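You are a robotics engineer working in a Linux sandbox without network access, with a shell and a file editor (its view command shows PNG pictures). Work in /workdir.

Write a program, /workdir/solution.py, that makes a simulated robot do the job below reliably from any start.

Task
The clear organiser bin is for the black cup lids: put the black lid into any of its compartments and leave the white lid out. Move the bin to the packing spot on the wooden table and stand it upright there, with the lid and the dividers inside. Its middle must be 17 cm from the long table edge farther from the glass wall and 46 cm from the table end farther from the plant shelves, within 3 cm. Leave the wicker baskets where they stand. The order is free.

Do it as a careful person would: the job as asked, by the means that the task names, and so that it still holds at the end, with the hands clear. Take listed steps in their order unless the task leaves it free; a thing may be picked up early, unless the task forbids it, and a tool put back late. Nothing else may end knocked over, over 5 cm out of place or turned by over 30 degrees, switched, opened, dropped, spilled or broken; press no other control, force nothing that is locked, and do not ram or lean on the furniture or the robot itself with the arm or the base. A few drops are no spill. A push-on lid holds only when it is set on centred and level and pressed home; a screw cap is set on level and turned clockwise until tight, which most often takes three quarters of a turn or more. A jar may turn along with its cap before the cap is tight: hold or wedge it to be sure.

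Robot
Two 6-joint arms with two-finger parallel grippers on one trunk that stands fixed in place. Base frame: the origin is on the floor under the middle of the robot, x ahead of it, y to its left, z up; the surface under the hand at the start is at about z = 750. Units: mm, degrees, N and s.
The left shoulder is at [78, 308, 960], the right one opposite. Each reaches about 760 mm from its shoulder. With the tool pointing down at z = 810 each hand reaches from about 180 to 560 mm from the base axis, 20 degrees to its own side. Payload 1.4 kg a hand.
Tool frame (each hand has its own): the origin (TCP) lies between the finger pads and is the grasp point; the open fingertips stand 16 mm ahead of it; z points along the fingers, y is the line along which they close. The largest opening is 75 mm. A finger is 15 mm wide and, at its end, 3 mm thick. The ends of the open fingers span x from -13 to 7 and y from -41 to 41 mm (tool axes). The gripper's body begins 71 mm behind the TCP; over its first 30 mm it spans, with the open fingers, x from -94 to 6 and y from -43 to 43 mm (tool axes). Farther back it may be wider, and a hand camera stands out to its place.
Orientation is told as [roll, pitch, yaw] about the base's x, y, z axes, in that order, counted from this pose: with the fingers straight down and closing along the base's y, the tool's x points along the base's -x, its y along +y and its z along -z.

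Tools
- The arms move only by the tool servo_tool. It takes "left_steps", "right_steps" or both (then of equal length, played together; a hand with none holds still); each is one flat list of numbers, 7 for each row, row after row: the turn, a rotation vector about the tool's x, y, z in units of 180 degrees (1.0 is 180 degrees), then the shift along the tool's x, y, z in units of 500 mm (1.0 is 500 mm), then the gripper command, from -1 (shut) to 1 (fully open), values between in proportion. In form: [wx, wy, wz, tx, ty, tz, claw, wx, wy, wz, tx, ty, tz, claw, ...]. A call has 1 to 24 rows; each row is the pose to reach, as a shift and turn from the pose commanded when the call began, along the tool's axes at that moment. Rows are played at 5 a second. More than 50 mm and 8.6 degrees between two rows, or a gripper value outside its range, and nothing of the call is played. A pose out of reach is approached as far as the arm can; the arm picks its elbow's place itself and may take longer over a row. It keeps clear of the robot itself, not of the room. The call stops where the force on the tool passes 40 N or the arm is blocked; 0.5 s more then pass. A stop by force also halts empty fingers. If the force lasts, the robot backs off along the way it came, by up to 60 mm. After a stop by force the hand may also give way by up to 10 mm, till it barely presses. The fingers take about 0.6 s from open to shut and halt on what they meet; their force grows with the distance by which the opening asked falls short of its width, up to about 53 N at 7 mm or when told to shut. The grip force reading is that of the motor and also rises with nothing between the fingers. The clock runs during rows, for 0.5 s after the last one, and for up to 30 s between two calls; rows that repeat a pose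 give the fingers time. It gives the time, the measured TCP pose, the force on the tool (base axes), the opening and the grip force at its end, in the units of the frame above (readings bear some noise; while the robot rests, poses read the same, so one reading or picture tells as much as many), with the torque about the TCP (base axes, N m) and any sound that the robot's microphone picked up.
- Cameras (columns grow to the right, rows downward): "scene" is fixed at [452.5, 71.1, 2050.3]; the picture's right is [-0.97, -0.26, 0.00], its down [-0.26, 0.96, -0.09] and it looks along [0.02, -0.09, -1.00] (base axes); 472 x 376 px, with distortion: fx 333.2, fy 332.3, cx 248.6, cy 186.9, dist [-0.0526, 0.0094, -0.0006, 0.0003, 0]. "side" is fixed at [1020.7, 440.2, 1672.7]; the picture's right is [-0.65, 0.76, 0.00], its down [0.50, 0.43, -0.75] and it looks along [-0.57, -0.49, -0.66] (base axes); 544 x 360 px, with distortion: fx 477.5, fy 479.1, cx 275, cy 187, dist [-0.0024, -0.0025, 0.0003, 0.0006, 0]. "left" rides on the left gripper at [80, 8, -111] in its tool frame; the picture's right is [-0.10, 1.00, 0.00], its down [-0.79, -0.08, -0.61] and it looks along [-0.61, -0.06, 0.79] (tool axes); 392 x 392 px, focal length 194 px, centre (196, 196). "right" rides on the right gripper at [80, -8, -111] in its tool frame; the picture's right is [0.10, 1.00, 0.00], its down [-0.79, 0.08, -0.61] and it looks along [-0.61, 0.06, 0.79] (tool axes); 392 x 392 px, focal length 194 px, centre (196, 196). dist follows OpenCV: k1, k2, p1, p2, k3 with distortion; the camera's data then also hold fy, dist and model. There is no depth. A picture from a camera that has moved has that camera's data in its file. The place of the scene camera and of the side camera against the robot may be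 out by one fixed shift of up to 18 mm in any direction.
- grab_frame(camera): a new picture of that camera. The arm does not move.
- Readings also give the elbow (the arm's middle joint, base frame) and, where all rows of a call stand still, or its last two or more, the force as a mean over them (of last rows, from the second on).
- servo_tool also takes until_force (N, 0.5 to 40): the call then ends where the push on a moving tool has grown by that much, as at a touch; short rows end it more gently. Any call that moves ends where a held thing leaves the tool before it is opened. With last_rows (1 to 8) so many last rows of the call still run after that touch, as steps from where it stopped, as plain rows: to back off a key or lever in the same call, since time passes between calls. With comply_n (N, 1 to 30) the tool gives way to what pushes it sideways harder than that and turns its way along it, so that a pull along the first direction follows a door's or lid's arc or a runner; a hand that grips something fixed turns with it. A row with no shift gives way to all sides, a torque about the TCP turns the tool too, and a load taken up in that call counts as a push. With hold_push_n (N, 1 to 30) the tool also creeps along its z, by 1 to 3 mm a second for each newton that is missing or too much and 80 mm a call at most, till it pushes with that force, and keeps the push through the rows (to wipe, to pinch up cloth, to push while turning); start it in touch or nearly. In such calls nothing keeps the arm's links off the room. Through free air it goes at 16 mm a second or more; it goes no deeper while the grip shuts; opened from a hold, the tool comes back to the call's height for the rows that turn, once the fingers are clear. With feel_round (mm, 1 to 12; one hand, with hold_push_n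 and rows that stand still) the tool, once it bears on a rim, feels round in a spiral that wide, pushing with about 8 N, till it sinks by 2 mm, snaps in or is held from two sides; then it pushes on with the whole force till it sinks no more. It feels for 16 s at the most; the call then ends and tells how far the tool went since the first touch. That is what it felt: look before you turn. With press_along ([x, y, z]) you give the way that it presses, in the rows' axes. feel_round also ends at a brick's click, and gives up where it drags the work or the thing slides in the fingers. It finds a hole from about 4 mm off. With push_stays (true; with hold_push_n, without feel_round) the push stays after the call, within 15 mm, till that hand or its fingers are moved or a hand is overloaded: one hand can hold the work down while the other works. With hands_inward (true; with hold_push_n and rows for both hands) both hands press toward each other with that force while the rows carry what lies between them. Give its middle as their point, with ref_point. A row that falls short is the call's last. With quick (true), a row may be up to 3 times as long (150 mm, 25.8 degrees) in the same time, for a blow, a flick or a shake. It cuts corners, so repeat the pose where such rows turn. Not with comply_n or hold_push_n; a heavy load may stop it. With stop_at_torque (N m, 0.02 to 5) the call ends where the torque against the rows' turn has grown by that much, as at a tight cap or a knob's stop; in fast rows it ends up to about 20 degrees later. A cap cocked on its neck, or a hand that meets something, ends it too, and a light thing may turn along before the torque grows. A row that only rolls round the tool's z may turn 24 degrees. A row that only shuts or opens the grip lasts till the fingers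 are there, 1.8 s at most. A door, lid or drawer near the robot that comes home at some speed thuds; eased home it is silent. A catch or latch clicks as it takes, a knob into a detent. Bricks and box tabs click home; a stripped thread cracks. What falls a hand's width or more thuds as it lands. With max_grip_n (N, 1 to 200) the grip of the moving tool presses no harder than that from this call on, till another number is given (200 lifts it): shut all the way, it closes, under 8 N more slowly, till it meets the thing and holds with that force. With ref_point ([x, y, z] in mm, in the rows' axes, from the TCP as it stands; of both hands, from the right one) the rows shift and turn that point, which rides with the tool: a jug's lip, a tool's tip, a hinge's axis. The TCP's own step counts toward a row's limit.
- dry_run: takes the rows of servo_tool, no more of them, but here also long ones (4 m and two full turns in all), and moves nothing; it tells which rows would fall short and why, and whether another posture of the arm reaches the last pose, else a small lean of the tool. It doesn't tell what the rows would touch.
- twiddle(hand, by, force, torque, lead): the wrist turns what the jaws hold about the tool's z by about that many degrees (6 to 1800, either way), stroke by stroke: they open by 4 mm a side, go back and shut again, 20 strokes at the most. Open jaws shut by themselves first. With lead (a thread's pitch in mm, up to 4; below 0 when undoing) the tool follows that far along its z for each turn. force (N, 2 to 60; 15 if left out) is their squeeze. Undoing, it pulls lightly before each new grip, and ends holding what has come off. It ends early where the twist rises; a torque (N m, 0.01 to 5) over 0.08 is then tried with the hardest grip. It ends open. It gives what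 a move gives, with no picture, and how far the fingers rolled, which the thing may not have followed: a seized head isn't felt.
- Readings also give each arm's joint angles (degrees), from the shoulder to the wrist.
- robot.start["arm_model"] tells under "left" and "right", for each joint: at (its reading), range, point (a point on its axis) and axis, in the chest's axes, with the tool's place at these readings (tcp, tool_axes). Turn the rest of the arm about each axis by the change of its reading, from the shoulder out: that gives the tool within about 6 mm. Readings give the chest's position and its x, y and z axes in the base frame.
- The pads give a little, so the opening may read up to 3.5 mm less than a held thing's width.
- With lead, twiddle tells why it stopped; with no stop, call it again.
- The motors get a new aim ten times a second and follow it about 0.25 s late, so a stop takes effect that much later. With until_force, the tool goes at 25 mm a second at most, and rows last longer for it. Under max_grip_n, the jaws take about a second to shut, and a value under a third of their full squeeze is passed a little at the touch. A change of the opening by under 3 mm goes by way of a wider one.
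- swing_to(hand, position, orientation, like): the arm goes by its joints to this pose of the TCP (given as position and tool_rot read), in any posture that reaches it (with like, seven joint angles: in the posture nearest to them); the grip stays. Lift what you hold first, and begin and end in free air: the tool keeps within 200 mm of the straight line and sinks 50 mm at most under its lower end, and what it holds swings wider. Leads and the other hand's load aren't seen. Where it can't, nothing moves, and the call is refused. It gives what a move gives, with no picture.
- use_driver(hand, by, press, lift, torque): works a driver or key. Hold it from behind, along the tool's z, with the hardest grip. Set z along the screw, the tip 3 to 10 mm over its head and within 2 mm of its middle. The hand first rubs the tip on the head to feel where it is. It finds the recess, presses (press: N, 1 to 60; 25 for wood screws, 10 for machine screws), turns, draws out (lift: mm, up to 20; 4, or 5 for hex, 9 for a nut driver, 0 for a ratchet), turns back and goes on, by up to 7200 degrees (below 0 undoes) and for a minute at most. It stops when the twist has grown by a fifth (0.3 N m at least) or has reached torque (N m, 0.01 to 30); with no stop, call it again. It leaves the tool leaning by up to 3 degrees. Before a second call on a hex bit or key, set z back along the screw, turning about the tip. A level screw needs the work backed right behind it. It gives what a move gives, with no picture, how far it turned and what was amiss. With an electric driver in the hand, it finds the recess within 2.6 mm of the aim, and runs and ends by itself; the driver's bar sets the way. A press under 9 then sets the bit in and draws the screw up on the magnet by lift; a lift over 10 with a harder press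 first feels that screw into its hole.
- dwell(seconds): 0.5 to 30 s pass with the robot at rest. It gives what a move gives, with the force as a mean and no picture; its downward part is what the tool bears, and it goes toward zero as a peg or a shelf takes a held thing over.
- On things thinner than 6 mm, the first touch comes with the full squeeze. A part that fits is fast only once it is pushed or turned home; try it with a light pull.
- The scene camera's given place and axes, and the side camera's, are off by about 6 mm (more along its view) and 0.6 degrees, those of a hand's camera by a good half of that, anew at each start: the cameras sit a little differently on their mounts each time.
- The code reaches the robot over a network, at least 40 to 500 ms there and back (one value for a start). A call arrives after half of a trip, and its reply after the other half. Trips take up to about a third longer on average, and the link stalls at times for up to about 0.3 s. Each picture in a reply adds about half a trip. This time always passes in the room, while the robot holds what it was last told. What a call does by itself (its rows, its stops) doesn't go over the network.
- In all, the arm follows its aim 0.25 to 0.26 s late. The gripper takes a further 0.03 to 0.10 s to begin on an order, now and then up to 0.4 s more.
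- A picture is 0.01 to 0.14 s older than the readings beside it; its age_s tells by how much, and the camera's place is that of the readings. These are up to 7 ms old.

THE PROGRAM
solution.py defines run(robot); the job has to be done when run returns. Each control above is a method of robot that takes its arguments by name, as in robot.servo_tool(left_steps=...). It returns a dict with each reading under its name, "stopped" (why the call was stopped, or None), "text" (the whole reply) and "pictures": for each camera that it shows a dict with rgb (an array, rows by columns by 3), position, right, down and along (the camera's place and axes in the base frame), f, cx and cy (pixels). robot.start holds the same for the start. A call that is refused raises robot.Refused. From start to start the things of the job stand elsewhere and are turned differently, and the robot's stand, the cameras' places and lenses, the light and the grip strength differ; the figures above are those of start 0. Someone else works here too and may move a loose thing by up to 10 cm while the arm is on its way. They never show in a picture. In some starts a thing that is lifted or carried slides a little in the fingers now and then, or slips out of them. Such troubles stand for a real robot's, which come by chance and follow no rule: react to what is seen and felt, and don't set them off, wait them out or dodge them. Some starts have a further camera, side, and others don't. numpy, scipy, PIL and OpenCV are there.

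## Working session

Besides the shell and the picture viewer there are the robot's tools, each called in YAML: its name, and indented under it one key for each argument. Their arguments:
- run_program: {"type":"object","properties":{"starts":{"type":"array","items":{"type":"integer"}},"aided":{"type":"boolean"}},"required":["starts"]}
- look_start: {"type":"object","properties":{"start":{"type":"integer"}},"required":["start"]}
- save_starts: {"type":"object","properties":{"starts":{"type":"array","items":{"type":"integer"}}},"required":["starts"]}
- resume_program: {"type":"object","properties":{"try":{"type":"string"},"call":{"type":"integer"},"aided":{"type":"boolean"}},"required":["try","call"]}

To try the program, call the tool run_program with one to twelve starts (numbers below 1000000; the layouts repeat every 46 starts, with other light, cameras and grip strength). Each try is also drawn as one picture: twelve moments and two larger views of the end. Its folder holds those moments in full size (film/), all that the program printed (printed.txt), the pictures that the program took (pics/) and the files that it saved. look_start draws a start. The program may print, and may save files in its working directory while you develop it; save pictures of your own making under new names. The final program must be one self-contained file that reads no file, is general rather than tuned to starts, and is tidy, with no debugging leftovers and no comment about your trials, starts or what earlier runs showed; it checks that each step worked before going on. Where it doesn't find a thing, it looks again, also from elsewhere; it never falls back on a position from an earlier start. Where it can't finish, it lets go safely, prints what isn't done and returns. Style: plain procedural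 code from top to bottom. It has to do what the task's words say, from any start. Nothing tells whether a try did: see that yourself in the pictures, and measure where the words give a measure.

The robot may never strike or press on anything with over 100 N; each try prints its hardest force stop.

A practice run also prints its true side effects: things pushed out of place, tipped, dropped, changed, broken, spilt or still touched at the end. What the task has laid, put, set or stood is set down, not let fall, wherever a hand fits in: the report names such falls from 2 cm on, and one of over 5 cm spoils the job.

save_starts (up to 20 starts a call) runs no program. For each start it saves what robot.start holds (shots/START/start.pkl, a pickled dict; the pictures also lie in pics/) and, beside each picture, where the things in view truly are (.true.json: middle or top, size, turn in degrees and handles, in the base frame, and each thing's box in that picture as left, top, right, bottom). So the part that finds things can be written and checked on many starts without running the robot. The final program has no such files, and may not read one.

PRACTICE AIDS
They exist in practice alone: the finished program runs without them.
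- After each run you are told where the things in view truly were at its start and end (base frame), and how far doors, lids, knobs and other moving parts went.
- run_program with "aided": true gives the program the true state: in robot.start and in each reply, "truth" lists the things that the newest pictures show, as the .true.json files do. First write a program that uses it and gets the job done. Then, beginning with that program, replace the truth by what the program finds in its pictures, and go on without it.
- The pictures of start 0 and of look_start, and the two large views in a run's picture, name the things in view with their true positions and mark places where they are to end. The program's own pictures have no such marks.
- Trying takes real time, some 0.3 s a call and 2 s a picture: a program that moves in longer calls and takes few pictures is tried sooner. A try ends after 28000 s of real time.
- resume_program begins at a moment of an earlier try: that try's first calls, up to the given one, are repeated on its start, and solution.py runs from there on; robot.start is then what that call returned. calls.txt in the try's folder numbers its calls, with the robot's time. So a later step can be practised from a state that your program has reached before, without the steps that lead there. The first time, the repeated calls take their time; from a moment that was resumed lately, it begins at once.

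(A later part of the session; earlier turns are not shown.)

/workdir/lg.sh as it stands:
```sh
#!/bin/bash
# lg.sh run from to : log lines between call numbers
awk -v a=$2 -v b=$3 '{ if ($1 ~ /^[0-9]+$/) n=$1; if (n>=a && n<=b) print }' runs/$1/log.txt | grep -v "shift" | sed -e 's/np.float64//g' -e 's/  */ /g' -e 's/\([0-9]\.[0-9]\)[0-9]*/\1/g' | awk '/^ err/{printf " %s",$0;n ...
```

run_program:
  starts: [48,55,59,82]
  aided: true

```text
start 48: the program ran to its end; ended at 473 s after 280 calls; force stops 0; side effects: none; picture: runs/036_start48/film.png
truly, at the start (base frame, mm): cup lid middle [570.0, 220.0, 863.0], turned -90.0 degrees; clear organiser bin middle [620.0, -140.0, 838.0], turned -90.0 degrees; cup lid middle [469.0, 470.0, 759.0], turned -90.0 degrees; large basket lid middle [650.0, 300.0, 849.0], turned -90.0 degrees; short divider middle [618.0, -200.0, 818.0], turned 0.0 degrees; large lidded basket middle [650.0, 300.0, 797.0], turned -90.0 degrees; long divider middle [615.0, -140.0, 818.0], turned -90.0 degrees; short divider middle [618.0, -80.0, 818.0], turned 0.0 degrees
truly, at the end (base frame, mm): cup lid middle [531.0, 208.0, 797.0], turned -90.0 degrees; clear organiser bin middle [396.0, -198.0, 838.0], turned -89.0 degrees; wooden table top [670.0, 50.0, 750.0], turned -90.0 degrees; cup lid middle [469.0, 470.0, 759.0], turned -90.0 degrees
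Setback: the left hand stopped: stopped in row 4 (left hand): the held thing left the tool; the commanded pose is now the measured one
Setback: the lid is not in the fingers
Setback: the left hand does not see the black lid
Setback: the left hand does not see the black lid
Setback: the left hand does not see the black lid
Setback: the left hand does not see the black lid
Setback: the left hand does not see the black lid
Setback: the left hand does not see the black lid
Setback: the left hand does not see the black lid
Setback: the left hand does not see the black lid
Not done: the black lid is not in the bin

start 55: the program ran to its end; ended at 195 s after 104 calls; force stops 0; side effects: none; picture: runs/036_start55/film.png
truly, at the start (base frame, mm): cup lid middle [212.0, 594.0, 863.0], turned -45.0 degrees; clear organiser bin middle [587.0, 8.0, 838.0], turned -45.0 degrees; wooden table top [403.0, 544.0, 750.0], turned -45.0 degrees; short divider middle [544.0, 49.0, 818.0], turned 45.0 degrees; long divider middle [584.0, 4.0, 818.0], turned -45.0 degrees; short divider middle [629.0, -36.0, 818.0], turned 45.0 degrees; large basket lid middle [212.0, 707.0, 849.0], turned -45.0 degrees
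truly, at the end (base frame, mm): cup lid middle [329.0, 137.0, 763.0], turned -112.0 degrees; clear organiser bin middle [385.0, 175.0, 838.0], turned -54.0 degrees; wooden table top [403.0, 544.0, 750.0], turned -45.0 degrees; short divider middle [349.0, 223.0, 818.0], turned 36.0 degrees; long divider middle [381.0, 172.0, 818.0], turned -54.0 degrees; short divider middle [419.0, 125.0, 818.0], turned 36.0 degrees
Done: the bin stands on its spot with the black lid in it.

start 59: the program ran to its end; ended at 251 s after 125 calls; force stops 0; side effects: none; picture: runs/036_start59/film.png
truly, at the start (base frame, mm): cup lid middle [620.0, 270.0, 863.0], turned -90.0 degrees; clear organiser bin middle [538.0, -100.0, 838.0], turned -90.0 degrees; wooden table top [720.0, 100.0, 750.0], turned -90.0 degrees; short divider middle [536.0, -160.0, 818.0], turned 0.0 degrees; long divider middle [533.0, -100.0, 818.0], turned -90.0 degrees; cup lid middle [434.0, 520.0, 759.0], turned -90.0 degrees; short divider middle [536.0, -40.0, 818.0], turned 0.0 degrees; large basket lid middle [700.0, 350.0, 849.0], turned -90.0 degrees; large lidded basket middle [700.0, 350.0, 797.0], turned -90.0 degrees
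truly, at the end (base frame, mm): cup lid middle [375.0, -17.0, 763.0], turned -107.0 degrees; clear organiser bin middle [444.0, -147.0, 838.0], turned -89.0 degrees; wooden table top [720.0, 100.0, 750.0], turned -90.0 degrees; short divider middle [441.0, -87.0, 818.0], turned 1.0 degrees; long divider middle [439.0, -147.0, 818.0], turned -89.0 degrees
Setback: the lid is not where it was
Done: the bin stands on its spot with the black lid in it.

start 82: the program ran to its end; ended at 188 s after 99 calls; force stops 0; side effects: none; picture: runs/036_start82/film.png
truly, at the start (base frame, mm): cup lid middle [570.0, 270.0, 863.0], turned -90.0 degrees; clear organiser bin middle [453.0, -237.0, 838.0], turned -90.0 degrees; wooden table top [670.0, 100.0, 750.0], turned -90.0 degrees; short divider middle [452.0, -298.0, 818.0], turned 2.0 degrees; long divider middle [448.0, -238.0, 818.0], turned -90.0 degrees; short divider middle [451.0, -178.0, 818.0], turned 0.0 degrees; cup lid middle [420.0, 462.0, 759.0], turned -90.0 degrees; large basket lid middle [650.0, 350.0, 849.0], turned -90.0 degrees; large lidded basket middle [650.0, 350.0, 797.0], turned -90.0 degrees
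truly, at the end (base frame, mm): cup lid middle [342.0, -18.0, 763.0], turned -110.0 degrees; clear organiser bin middle [402.0, -152.0, 838.0], turned -93.0 degrees; wooden table top [670.0, 100.0, 750.0], turned -90.0 degrees; short divider middle [405.0, -92.0, 818.0], turned -4.0 degrees; long divider middle [398.0, -151.0, 818.0], turned -93.0 degrees
Done: the bin stands on its spot with the black lid in it.
```

```bash
cd /workdir && ./lg.sh 036_start48 15 100
```

```text
 15 swing_to right [-0.1 0.7 1.8]
 16 fit_bin [ 617.6 -143. 750.3 0. 0. 0. ]
 16 clear_of_robot [ 394.8 -202.9 750. 0. 0. -0.1]
 16 clear_of_robot [ 394.8 -202.9 750. 0. 0. -0.1]
 18 44s swing right 23 p [494.9, -143.7, 987.7] F [-5.0, -3.5, -0.7] open 43.9 0.1 q [ 27 35 58 73 97 -64]   err [-0.7 -0.5 1.4] [ 0.3 -0.3 -0.1]
 19 fit_bin [ 619.4 -146.8 742.6 -1.4 1.4 0.9]
 20 53s move right 4 p [502.0, -145.1, 884.0] F [-11.6, -4.5, -1.5] open 43.9 0.0 q [ 25 49 57 70 93 -66]   err [1.1 0.3 2.4] [ 0.4 -0.4 -0.1]
 21 fit_bin [ 620.2 -145.7 743.1 -1.5 1.2 0.8]
 21 clear_of_robot [ 394.8 -202.9 750. 0. 0. -0.1]
 22 62s move right 5 p [502.8, -143.0, 820.0] F [-3.9, -2.1, 4.9] open 43.6 0.0 q [ 25 51 68 57 93 -66]   err [3.2 2.6 8.4] [ 0.6 -1.1 0.1]
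 23 64s set_fingers right 4 p [500.6, -143.4, 819.2] F [-0.4, -1.1, 3.7] open 2.8 55.2 q [ 26 51 68 57 93 -66] 
 TRUE clear organiser bin [622.0, -140.0, 838.0] yaw -90.0 tilt 0 [750.0, 926.0]
 24 fit_bin [ 620.4 -143.2 750. 0. 0. 0.1]
 26 69s slide_bin right 16 p [279.3, -201.0, 819.6] F [5.7, 2.6, -0.6] open 2.8 55.3 q [ 36 8 137 33 94 -56] 
 TRUE clear organiser bin [400.0, -196.0, 838.0] yaw -89.0 tilt 0 [750.0, 926.0]
 27 fit_bin [ 398.8 -199.1 751.2 0. 0. 0.7]
 29 70s slide_bin right 1 p [275.1, -204.4, 819.7] F [4.2, 1.9, -1.1] open 2.8 55.0 q [ 36 6 138 32 94 -57] 
 TRUE clear organiser bin [396.0, -198.0, 838.0] yaw -89.0 tilt 0 [750.0, 926.0]
 30 fit_bin [ 394.5 -201.7 751.2 -0. 0. 0.8]
 31 72s let_go_of_bin right 1 p [275.1, -204.4, 819.7] F [0.5, 0.4, -1.2] open 2.8 55.0 q [ 36 6 138 32 94 -57] 
 32 74s set_fingers right 4 p [275.2, -204.4, 819.7] F [0.0, -0.7, -0.9] open 39.7 0.1 q [ 36 6 138 32 94 -57] 
 33 76s move right 4 p [269.5, -203.1, 879.5] F [0.0, -1.0, -2.6] open 39.7 0.1 q [ 36 -2 131 48 94 -56]   err [-0.8 0.2 0. ] [0.1 0. 0.2]
 35 78s move right 5 p [269.3, -203.2, 999.7] F [0.3, -1.0, -2.3] open 39.7 0.0 q [ 36 -8 108 77 94 -56]   err [-0.2 -0.1 -0.3] [0. 0. 0.]
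 36 83s swing right 24 p [135.2, -585.7, 1019.6] F [-1.1, 1.9, -2.0] open 74.0 0.1 q [-75 2 93 70 90 0]   err [-1.8 4.4 -0.4] [0.2 0.4 0.2]
 37 swing_to right [-2.1 3.8 -0.5]
 38 fit_bin [ 394.3 -201.7 751.2 -0. 0. 0.8]
 40 94s swing left 23 p [200.4, 89.8, 1096.9] F [1.7, -1.3, 2.1] open 0.0 42.3 q [56 -8 85 82 90 0]   err [ 1.8 -2.1 -3.1] [0.3 0.2 0.3]
 41 find_lid None
 43 96s swing left 6 p [275.5, 177.7, 1097.5] F [-4.7, 0.3, -5.3] open 0.0 41.9 q [30 -9 86 82 90 0]   err [-2.1 0.8 -2.5] [ 0.2 0.3 -0.6]
 44 find_lid [609.4 204.8 853. 0. 0. -0.1]
 46 100s swing left 10 p [524.2, 203.9, 991.1] F [-5.0, 0.0, -2.0] open 74.8 0.1 q [ 20 22 83 47 99 -73]   err [-5.2 -1. -0.5] [-0.3 0.4 -0.2]
 47 find_lid [577.4 216.9 870. 0. 0. -0.1]
 47 fit_lid [580.3 214.5 864.1 -0.1 -0.2 -0.1]
 47 find_cover_edge ((29.0), (1.9))
 49 104s swing left 4 p [597.2, 215.2, 933.3] F [0.9, -0.2, 0.9] open 0.2 41.7 q [ 16 35 78 33 100 -75]   err [-4.1 -2.1 2.1] [-0.2 0.2 -0.2]
 50 fit_lid [574.9 215.2 861.2 -0.4 -1.1 1.9]
 51 107s move left 5 p [621.0, 219.9, 902.4] F [-4.5, 1.1, -0.4] open 0.2 41.4 q [ 15 41 76 27 100 -76]   err [-0.4 0.8 2.2] [-0.2 -0. 0.1]
 52 fit_lid [572.7 215.5 859.9 -0.5 -1.3 1.9]
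 53 109s move left 3 p [619.4, 218.6, 886.2] F [0.7, 0.2, 1.6] open 0.2 42.1 q [ 15 42 79 24 100 -76]   err [-0. -0.7 3.1] [-0.1 -0.1 -0. ]
 54 fit_lid [570.7 213.2 859.4 -0.3 -1.4 1.9]
 55 111s move left 4 p [608.3, 216.7, 882.7] F [6.6, -1.6, 0.4] open 0.2 41.7 q [ 16 40 84 20 100 -75]   err [2.9 0.2 0.3] [-0. -0.6 -0.2]
 TRUE black [564.0, 219.0, 863.0] yaw -90.0 tilt 0 [853.0, 872.0]
 56 fit_lid [564.7 211.5 859.1 -0. -1.5 1.9]
 57 113s move left 2 p [602.6, 214.5, 882.6] F [4.7, -0.2, -1.4] open 0.2 42.1 q [ 17 39 86 20 101 -75]   err [ 3.1 -0.2 0.5] [ 0.2 -0.5 0.1]
 TRUE black [559.0, 217.0, 863.0] yaw -90.0 tilt 0 [853.0, 872.0]
 58 fit_lid [558.9 209.7 859.8 0.1 -1.6 1.9]
 59 115s move left 2 p [602.3, 213.9, 882.9] F [-8.1, 3.3, -0.8] open 0.2 42.0 q [ 17 39 86 20 101 -75]   err [-0.2 0.7 -0.3] [ 0. -0.2 0.2]
 60 117s move left 5 p [597.5, 213.0, 922.0] F [-4.6, 1.9, -3.0] open 0.2 42.4 q [ 17 36 81 29 101 -75]   err [-0.7 0. -6.1] [ 0.3 0.6 -0. ]
 62 119s swing left 5 p [476.8, 206.0, 994.9] F [4.7, -2.5, 1.6] open 75.1 0.0 q [ 23 12 96 43 102 -68]   err [ 1.7 -0.7 -1.2] [-0.3 0.2 -0. ]
 63 find_lid [565.4 208.9 870. 0. 0. -0.1]
 63 fit_lid [569.1 207.6 866.2 -0.7 -0.9 -0.1]
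 63 find_cover_edge ((17.0), (1.9))
 64 choose_grip namespace(azimuth=0, pitch=20, inset=(24.0))
 65 123s swing left 8 p [499.0, 205.6, 958.2] F [4.8, -2.6, -1.7] open 75.1 0.1 q [ 27 11 138 -37 117 -79]   err [ 1.8 0.9 -2.8] [-0.2 0.3 0.2]
 66 fit_lid [557.8 209.4 871.6 -1.8 -3.1 1.9]
 67 126s move left 3 p [483.9, 208.2, 909.0] F [1.0, 1.2, 2.3] open 75.1 0.0 q [ 28 21 145 -57 118 -79]   err [-0.5 0.9 0.3] [-0. 0.2 0. ]
 68 fit_lid [553.6 210.7 872.2 -2.1 -3.6 1.9]
 69 128s move left 4 p [511.6, 208.6, 904.3] F [-2.9, -0.1, 1.1] open 75.1 0.0 q [ 25 26 140 -58 116 -80]   err [ 0.1 -0.9 3.1] [-0.3 -0.6 0.2]
 70 fit_lid [552.9 213.9 871.5 -2. -4. 1.9]
 71 129s move left 4 p [524.9, 213.3, 897.8] F [-2.6, -0.4, 0.7] open 75.1 0.1 q [ 24 29 138 -59 114 -81]   err [-0. 0.3 0.7] [-0. -0.3 -0.2]
 72 133s pinch_lid left 10 p [522.7, 214.4, 903.5] F [-2.1, -0.1, -1.7] open 28.1 0.0 q [ 24 27 138 -56 114 -80] 
 73 135s set_fingers left 4 p [525.2, 213.6, 908.6] F [-0.7, 0.9, -2.5] open 17.7 26.2 q [ 24 27 137 -57 114 -80] 
 75 138s deepen_grip left 10 p [563.1, 216.5, 943.2] F [-5.4, 0.6, -0.4] open 17.7 26.5 q [ 17 27 88 31 98 -73] 
 76 140s set_fingers left 4 p [563.2, 216.4, 943.2] F [-5.1, 0.6, -1.4] open 23.5 0.0 q [ 17 27 88 31 98 -73] 
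 77 141s move left 3 p [569.0, 215.9, 935.1] F [1.6, -0.4, -0.8] open 23.5 0.0 q [ 17 29 88 30 99 -73]   err [-0.2 -0.6 1.3] [0. 0. 0.1]
 78 143s set_fingers left 4 p [570.9, 216.5, 936.2] F [-2.1, 0.7, 0.0] open 16.6 26.1 q [ 17 29 88 30 98 -73] 
 79 146s deepen_grip left 10 p [541.1, 214.3, 910.6] F [2.1, -0.6, 1.9] open 16.1 26.2 q [ 23 29 134 -58 113 -80] 
 80 147s move left 4 p [540.6, 214.4, 937.6] F [-3.3, 2.8, 0.1] open 16.1 26.7 q [ 23 23 133 -50 113 -80]   err [-0.5 0.1 -3. ] [ 0.2 0.5 -0. ]
 82 149s move left 4 p [540.0, 216.2, 1016.0] F [0.8, -0.2, 0.3] open 0.0 0.7 q [ 22 10 127 -30 113 -80] stopped in row 4 (left hand): the held thing left the tool; the commanded pose is now the measured one 
Setback: the left hand stopped: stopped in row 4 (left hand): the held thing left the tool; the commanded pose is now the measured one
 83 156s swing left 24 p [176.1, 601.6, 1003.4] F [-0.7, -2.6, -3.8] open 69.1 0.0 q [-67 4 95 62 92 -7] 
 84 157s swing left 2 p [138.4, 589.1, 1015.9] F [0.3, -3.0, -3.5] open 75.4 0.0 q [-75 3 92 70 90 0]   err [ 0.1 -0.4 -4.1] [-0.8 0.4 -0.6]
 85 swing_to left [-0.3 -0.3 -3.8]
 TRUE black [621.0, 220.0, 863.0] yaw -124.0 tilt 180 [853.0, 872.0]
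 86 fit_bin [ 394.3 -201.7 751.2 -0. 0. 0.8]
 88 167s swing left 23 p [199.2, 90.2, 1097.7] F [1.7, -2.0, 2.4] open 0.1 31.5 q [56 -9 85 82 90 0]   err [ 0.6 -1.7 -2.3] [0. 0.3 0.4]
 89 find_lid None
 91 169s swing left 6 p [275.1, 177.6, 1098.6] F [-1.2, -0.4, -0.9] open 0.1 31.4 q [ 30 -10 85 82 90 0]   err [-2.5 0.7 -1.4] [ 0.1 0.3 -0.3]
 92 find_lid [697.4 204.7 853. 0. 0. -0.1]
 94 173s swing left 11 p [615.5, 202.8, 993.0] F [-12.3, 3.4, -4.3] open 75.2 0.0 q [ 16 46 44 60 98 -76]   err [-1.9 -2. 1.4] [-0.5 -0.3 -0. ]
 96 dwell [616.6, 202.5, 995.4] [135.7, -588.2, 1020.8]
 97 find_lid [633.4 212.8 870. 0. 0. -0.1]
 97 fit_lid [631.3 214.8 879. 1.1 0.2 -0.1]
 97 find_cover_edge ((78.0), (-1.0))
 99 180s swing left 5 p [652.1, 213.8, 936.4] F [10.5, -3.8, 0.5] open 3.8 0.1 q [ 15 45 64 33 99 -80]   err [-1.3 -1.3 -8.8] [-0. 0.9 -0.2]
 100 fit_lid [625.2 215.9 879.7 2.4 -0.3 -1.1]
```

View /workdir/runs/036_start48/film.png

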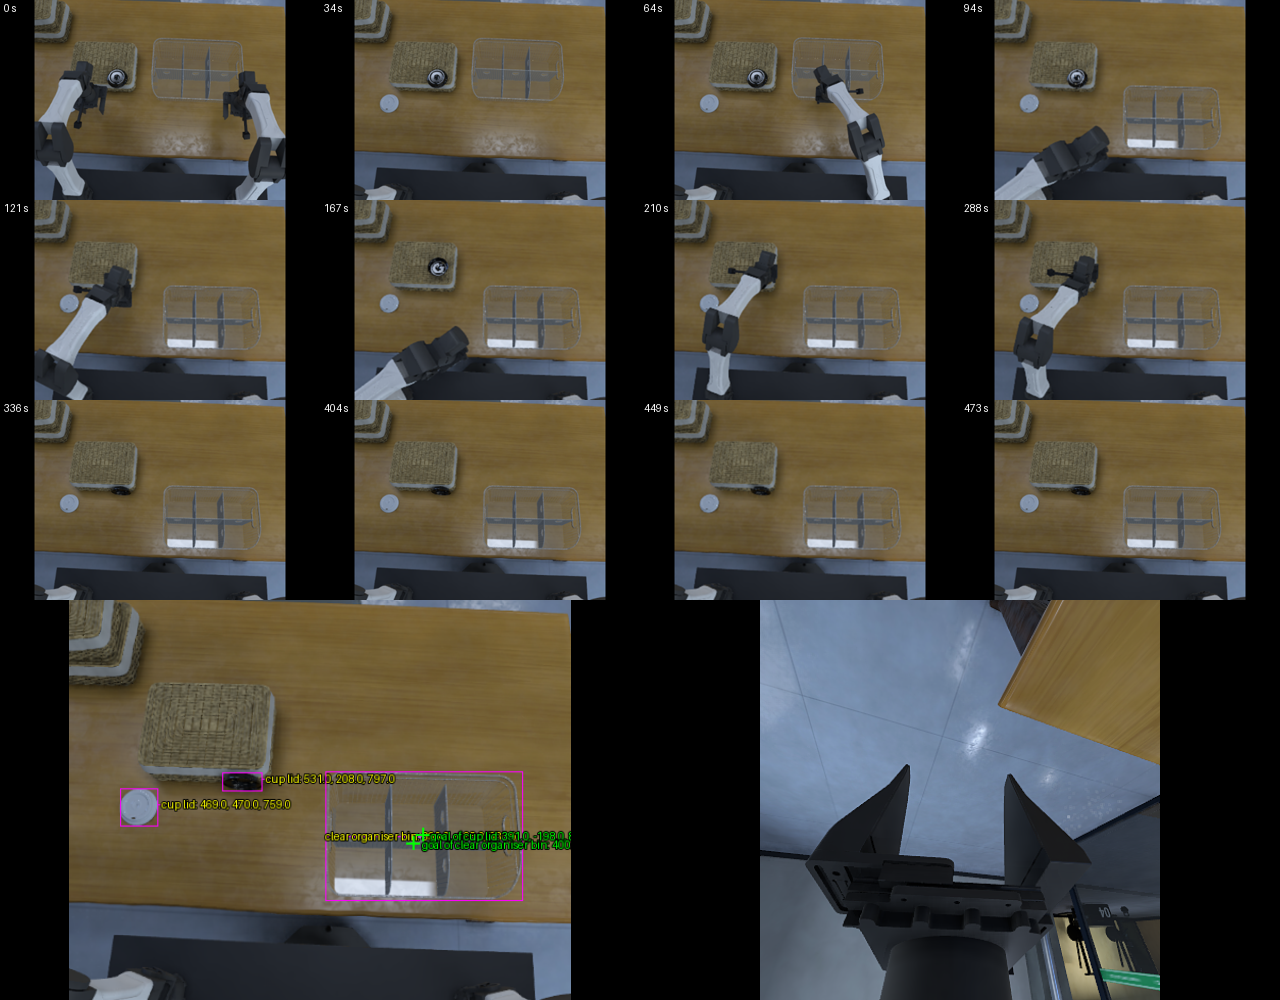

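```bash
cd /workdir && ./lg.sh 036_start48 100 200 | cut -c1-170; for f in e1 e2 e3 e4 e5 x1 x2 x3 x4 x6; do echo "== $f"; grep -vE "^\s*$" $f.py | head -40 | cut -c1-170; done | head -5; wc -l e?.py x?.py
```

```text
 100 fit_lid [625.2 215.9 879.7 2.4 -0.3 -1.1]
101 183s move left 5 p [672.0, 214.9, 919.5] F [-7.2, 2.7, 0.7] open 0.0 31.6 q [ 15 50 60 31 100 -81]   err [-1. -0.6 2.3] [-0.2 -0.1 -0. ]
 102 fit_lid [623.1 215.6 878. 2.5 -0.5 -1.1]
103 185s move left 3 p [670.0, 216.3, 899.2] F [-4.1, 0.6, 0.0] open 0.0 32.3 q [ 15 50 64 26 101 -81]   err [-0.9 0.6 -0.5] [0.1 0.2 0.1]
 104 fit_lid [620.8 213.8 877.5 2.6 -0.7 -1.1]
105 188s move left 8 p [642.7, 215.0, 893.4] F [7.5, -0.9, -0.5] open 0.0 31.2 q [ 16 45 76 21 102 -80]   err [-0.8 0.6 -5.7] [0.4 0.8 0.1]
 TRUE black [597.0, 219.0, 863.0] yaw -121.0 tilt 180 [853.0, 873.0]
 106 fit_lid [596.2 211.2 877.7 2.8 -0.7 -1.1]
107 191s move left 6 p [618.5, 212.3, 893.8] F [4.6, -0.8, -0.7] open 0.0 32.1 q [ 17 40 84 18 102 -80]   err [ 0.1 0.6 -5.5] [ 0. 0.7 -0.1]
 TRUE black [574.0, 217.0, 863.0] yaw -120.0 tilt 180 [853.0, 872.0]
 108 fit_lid [573.3 210.3 878.2 2.9 -0.8 -1.1]
109 193s move left 3 p [604.3, 210.4, 895.3] F [9.9, -2.7, -0.4] open 0.0 31.9 q [ 18 36 89 16 102 -79]   err [-0.5 -0.2 -4.7] [-0. 0.7 -0.2]
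 TRUE black [561.0, 215.0, 863.0] yaw -118.0 tilt 180 [853.0, 872.0]
 110 fit_lid [559.9 208.2 878. 3. -0.9 -1.1]
111 194s move left 1 p [603.5, 207.3, 895.8] F [2.0, 0.2, -0.8] open 0.0 32.0 q [ 18 36 89 16 103 -79]   err [-1.1 -0.9 -4.2] [0.2 0.3 0.1]
112 196s move left 4 p [600.0, 206.5, 939.6] F [0.8, 0.2, -1.2] open 0.0 31.7 q [ 18 33 85 24 103 -79]   err [-0.9 0.6 -5.3] [ 0. 0.3 -0. ]
114 198s swing left 5 p [480.2, 201.9, 1014.1] F [5.3, -1.6, 2.7] open 75.1 0.0 q [ 24 13 91 49 104 -72]   err [ 2.4 -0.6 -1.1] [-0.2 -0.1 -0.2]
 115 find_lid [565.4 208.9 885. 0. 0. -0.1]
 115 fit_lid [571.3 206.2 881.1 1.8 1.1 -0.1]
 115 find_cover_edge ((25.0), (2.9))
117 202s swing left 6 p [590.7, 204.9, 950.8] F [1.2, -1.0, 0.0] open 30.1 0.1 q [ 19 36 74 39 103 -73]   err [-3. -2.3 3. ] [-0.2 -0.2 -0. ]
 118 fit_lid [566. 210.6 876.3 2.6 0.1 2.9]
119 205s move left 6 p [614.8, 213.9, 918.7] F [-3.7, 1.3, 1.2] open 0.0 31.2 q [ 17 41 73 32 103 -75]   err [1.6 0.6 4.1] [-0.2 -0.4 -0. ]
 120 fit_lid [563. 210.4 872. 3.1 0. 2.9]
121 208s move left 4 p [609.7, 212.5, 896.2] F [5.9, -1.1, 1.5] open 0.0 31.7 q [ 17 41 78 28 104 -75]   err [-0.5 -1.1 2. ] [-0.1 -0.4 -0.1]
 122 fit_lid [560.4 207.6 872.7 3.2 0.1 2.9]
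123 210s move left 3 p [598.8, 210.3, 889.3] F [2.9, 1.0, -1.4] open 0.0 31.8 q [ 18 40 81 27 104 -74]   err [-0.8 -0.1 -5.7] [0.2 0.7 0. ]
 TRUE black [550.0, 213.0, 863.0] yaw -116.0 tilt 180 [853.0, 872.0]
 124 fit_lid [549. 205.4 873.1 3.3 0. 2.9]
125 212s move left 2 p [593.0, 208.2, 890.5] F [5.2, -1.7, -1.5] open 0.0 31.9 q [ 19 39 82 27 105 -74]   err [-0.2 -0.2 -4.9] [0. 0.7 0. ]
126 213s move left 5 p [588.9, 206.3, 934.2] F [-4.2, 1.7, -2.4] open 0.0 32.2 q [ 19 36 77 36 105 -74]   err [-1.3 0.7 -6.1] [ 0.2 1. -0.2]
128 215s swing left 5 p [470.9, 193.4, 1008.3] F [4.7, -2.7, 1.9] open 75.1 0.1 q [ 26 14 89 51 106 -66]   err [ 1.8 0.1 -2.9] [ 0. 0.5 -0.3]
 TRUE black [546.0, 213.0, 863.0] yaw -116.0 tilt 180 [853.0, 872.0]
 129 find_lid [553.4 204.9 885. 0. 0. -0.1]
 129 fit_lid [556.6 201.9 878.2 1.1 1. -0.1]
 129 find_cover_edge ((10.0), (2.9))
 130 choose_grip namespace(azimuth=0, pitch=20, inset=(21.0))
131 220s swing left 9 p [490.6, 196.8, 969.4] F [5.0, -2.0, -1.8] open 75.1 0.0 q [ 29 8 135 -28 120 -78]   err [ 1.4 0.1 -4.7] [ 0.1 0.8 -0.1]
 132 fit_lid [548.9 202.3 878.8 1.5 3. 2.9]
133 222s move left 3 p [482.1, 196.8, 922.3] F [-0.2, 0.6, 2.0] open 75.1 0.0 q [ 30 15 140 -38 120 -77]   err [-0.8 0.1 0.3] [-0.2 -0. 0. ]
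 134 fit_lid [550.3 201. 876.2 1.4 4. 2.9]
135 225s move left 5 p [514.0, 197.8, 908.9] F [-4.2, 0.3, 1.5] open 75.1 0.0 q [ 27 22 133 -38 118 -78]   err [-1.3 0.5 -0.3] [ 0.1 -0.2 0.1]
 TRUE black [557.0, 213.0, 863.0] yaw -115.0 tilt 180 [853.0, 872.0]
 136 fit_lid [556.5 205.9 876.8 1.9 4.2 2.9]
137 227s move left 6 p [534.4, 202.3, 905.3] F [-3.0, -0.1, 0.9] open 75.1 0.1 q [ 25 25 129 -37 116 -80]   err [-1. -0.5 0.6] [-0.2 -0.1 0. ]
138 231s pinch_lid left 10 p [535.9, 202.7, 915.1] F [-2.2, 0.8, 0.1] open 28.0 0.1 q [ 25 24 128 -35 116 -80] 
139 233s set_fingers left 4 p [537.1, 202.4, 915.5] F [-0.3, 0.4, -1.2] open 0.0 0.1 q [ 25 24 128 -34 116 -80] 
Setback: the lid is not in the fingers
141 235s move left 4 p [536.3, 202.6, 997.1] F [-0.7, -0.7, -2.4] open 0.0 0.1 q [ 25 12 120 -15 116 -80]   err [-0.8 0.2 -2.9] [ 0.1 0.3 -0.1]
142 241s swing left 24 p [175.6, 600.2, 1003.3] F [-0.4, -1.1, -4.2] open 69.4 0.1 q [-67 4 95 63 92 -7] 
143 242s swing left 2 p [137.9, 588.9, 1015.1] F [-0.8, -4.1, -2.6] open 75.1 0.0 q [-75 3 93 70 90 0]   err [-0.4 -0.6 -4.9] [-0.5 0.7 -0.1]
144 swing_to left [-0.1 -0.6 -4.6]
 TRUE black [636.0, 205.0, 863.0] yaw -138.0 tilt 180 [853.0, 872.0]
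 145 fit_bin [ 394.3 -201.7 751.2 -0. 0. 0.8]
147 252s swing left 23 p [199.7, 91.3, 1097.8] F [-1.9, 1.8, -4.1] open 0.1 31.4 q [56 -9 85 82 90 0]   err [ 1.1 -0.6 -2.2] [-0. 0.2 0.5]
 148 find_lid None
150 255s swing left 6 p [275.1, 177.9, 1098.7] F [-1.6, 0.2, -2.0] open 0.1 31.4 q [ 30 -10 86 82 90 -1]   err [-2.5 1. -1.3] [ 0.1 0.3 -0.7]
 151 find_lid None
153 258s swing left 6 p [308.5, 291.5, 1098.5] F [0.0, -1.6, -0.8] open 0.1 31.5 q [ 2 -9 85 82 90 0]   err [-1.4 -1.4 -1.5] [ 0.2 0.3 -0.7]
 TRUE large basket lid [652.0, 300.0, 849.0] yaw -90.0 tilt 0 [845.0, 853.0]
 154 find_lid None
156 260s swing left 6 p [282.9, 412.6, 1098.8] F [1.9, 0.5, 0.6] open 0.1 31.8 q [-27 -9 85 82 90 0]   err [ 0.1 -0.7 -1.2] [-0. 0.2 -0.5]
 157 find_lid [689.4 216.7 853. 0. 0. -0.1]
159 266s swing left 17 p [607.5, 218.7, 995.9] F [-11.9, 3.4, -4.1] open 75.2 0.1 q [ 15 42 51 58 97 -77]   err [-1.9 1.9 4.3] [-0.3 -0.3 0.3]
 160 find_lid [649.4 196.8 870. 0. 0. -0.1]
 160 fit_lid [646.8 198.3 876.6 1.9 0.8 -0.1]
 160 find_cover_edge ((94.0), (0.9))
162 270s swing left 5 p [673.0, 199.4, 948.4] F [-5.3, 1.9, -0.1] open 29.1 0.1 q [ 17 45 69 18 104 -79]   err [0.5 0.7 7.8] [-0.7 -0.5 -0. ]
 163 fit_lid [637.4 197.6 880.3 2.5 -0.2 0.9]
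164 273s move left 4 p [688.1, 199.5, 918.1] F [-6.6, 1.8, 0.2] open 0.0 36.8 q [ 17 50 67 14 105 -80]   err [0. 0.6 2.3] [-0.2 -0.1 -0. ]
 165 fit_lid [635.1 200.4 880.6 2.6 -0.3 0.9]
166 275s move left 3 p [685.4, 201.3, 901.3] F [1.5, -1.5, 1.3] open 0.0 37.8 q [ 17 50 71 10 105 -81]   err [-0.4 -1. 1.1] [ 0.1 -0.2 -0.2]
 167 fit_lid [633.5 201.5 880.3 2.7 -0.6 0.9]
168 278s move left 8 p [658.3, 203.1, 894.0] F [7.2, -0.9, -0.5] open 0.0 37.2 q [ 17 45 82 5 106 -80]   err [-0.8 0.1 -6. ] [ 0.1 0.7 -0. ]
 TRUE black [614.0, 206.0, 863.0] yaw -135.0 tilt 180 [853.0, 872.0]
 169 fit_lid [610.7 199.8 882.1 2.9 -0.7 0.9]
170 280s move left 6 p [633.5, 200.8, 896.5] F [6.1, -1.9, -0.5] open 0.0 37.2 q [ 19 40 90 2 107 -79]   err [-0.6 -0.4 -5.3] [ 0.2 0.7 -0. ]
 TRUE black [594.0, 207.0, 863.0] yaw -136.0 tilt 180 [853.0, 873.0]
 171 fit_lid [590.5 200.1 882. 3. -0.8 0.9]
172 283s move left 6 p [608.5, 200.8, 896.6] F [6.4, -1.7, -1.5] open 0.0 37.7 q [ 20 36 98 -1 108 -79]   err [-0.5 -0.6 -5. ] [ 0. 0.7 -0. ]
 TRUE black [570.0, 207.0, 863.0] yaw -136.0 tilt 180 [853.0, 873.0]
 173 fit_lid [566.9 200.1 881.9 3. -0.8 0.9]
174 284s move left 2 p [597.8, 201.8, 897.5] F [5.5, -0.8, -1.2] open 0.0 37.6 q [ 20 34 101 -2 108 -79]   err [-0.9 0.2 -4.3] [ 0.2 0.6 -0.1]
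 TRUE black [561.0, 208.0, 863.0] yaw -136.0 tilt 180 [853.0, 872.0]
 175 fit_lid [557.7 200.9 881.1 3. -1. 0.9]
176 286s move left 2 p [606.0, 202.4, 905.3] F [-5.6, 1.3, 1.5] open 0.0 37.2 q [ 20 34 99 -2 108 -79]   err [ 0.8 -0.3 4. ] [-0.2 -0.4 0. ]
177 288s move left 5 p [601.1, 200.1, 941.0] F [1.5, -0.2, -2.5] open 0.0 37.6 q [ 20 30 96 6 108 -78]   err [-0.3 -0.2 -5.2] [0. 0.6 0.1]
179 290s swing left 5 p [476.3, 194.7, 1011.9] F [-2.5, 2.1, -3.3] open 74.9 0.2 q [ 26 14 90 50 106 -68]   err [ 0.9 2.3 -6.1] [0.6 0.3 0.2]
 180 find_lid [569.4 196.9 885. 0. 0. -0.1]
 180 fit_lid [572.8 196.4 878.2 1.1 0.6 -0.1]
 180 find_cover_edge ((28.0), (0.9))
182 294s swing left 5 p [592.5, 195.7, 949.8] F [-0.5, 0.3, 1.3] open 25.0 0.1 q [ 19 36 74 37 102 -74]   err [-2.3 -1.8 4.7] [ 0. -0.4 0.2]
 183 fit_lid [566.2 203.1 875.8 2.3 0.1 0.9]
184 296s move left 5 p [613.8, 203.8, 916.6] F [0.8, -0.9, 0.9] open 0.0 31.1 q [ 18 41 73 32 102 -76]   err [ 0.2 -0.6 2.7] [-0.4 -0.2 -0.2]
 185 fit_lid [563. 202. 871.1 2.8 0.2 0.9]
186 298s move left 4 p [610.3, 203.2, 896.3] F [0.3, 0.7, 2.4] open 0.0 32.0 q [ 18 41 78 28 103 -76]   err [-0.1 -0.5 3.1] [-0.4 -0.4 -0.1]
 187 fit_lid [561.1 199.8 872.1 2.9 0.2 0.9]
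188 300s move left 3 p [596.5, 201.8, 889.1] F [6.6, -2.2, -1.6] open 0.0 31.9 q [ 19 40 81 27 103 -75]   err [-1. 0.5 -5. ] [0.2 0.7 0.1]
 TRUE black [546.0, 209.0, 863.0] yaw -136.0 tilt 180 [853.0, 873.0]
 189 fit_lid [544.8 200. 872.2 3.1 0.2 0.9]
190 302s move left 2 p [588.7, 201.7, 889.4] F [8.9, -2.9, -0.6] open 0.0 31.5 q [ 19 38 84 26 104 -75]   err [-0.5 0.2 -4.9] [0.1 0.8 0. ]
191 304s move left 5 p [585.4, 199.0, 933.1] F [-0.4, 0.7, -3.0] open 0.0 31.9 q [ 20 35 78 35 104 -75]   err [-0.9 -0.1 -6.2] [ 0.2 0.9 -0.2]
193 306s swing left 5 p [468.2, 190.6, 1009.3] F [5.2, -1.2, 1.9] open 74.9 0.0 q [ 26 13 90 51 105 -67]   err [ 2.9 -0.6 -1.5] [-0.1 0.3 -0. ]
 TRUE black [531.0, 208.0, 797.0] yaw -90.0 tilt 90 [731.0, 863.0]
 194 find_lid None
Setback: the left hand does not see the black lid
195 312s swing left 24 p [138.7, 591.8, 1017.8] F [2.6, 4.4, 2.9] open 74.9 0.1 q [-75 3 92 70 90 0]   err [ 0.4 2.3 -2.2] [ 0.2 0.3 -0.2]
196 swing_to left [ 0.2 1.4 -2.1]
 197 fit_bin [ 394.3 -201.7 751.2 -0. 0. 0.8]
199 322s swing left 23 p [201.0, 90.0, 1097.2] F [-0.1, 0.6, -2.1] open 0.3 31.7 q [56 -9 85 82 90 0]   err [ 2.4 -1.9 -2.8] [0.1 0.2 0.6]
 200 find_lid None

== e1
def run(robot):
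    bot = connect(Spy(robot))
    for h in SIDES: rise(bot, h)
    park(bot, 'right')
   18 e1.py
   34 e2.py
   21 e3.py
   52 e4.py
   40 e5.py
   34 x1.py
   27 x2.py
   47 x3.py
   26 x4.py
   29 x5.py
    9 x6.py
    4 x7.py
    1 xc.py
  342 total
```

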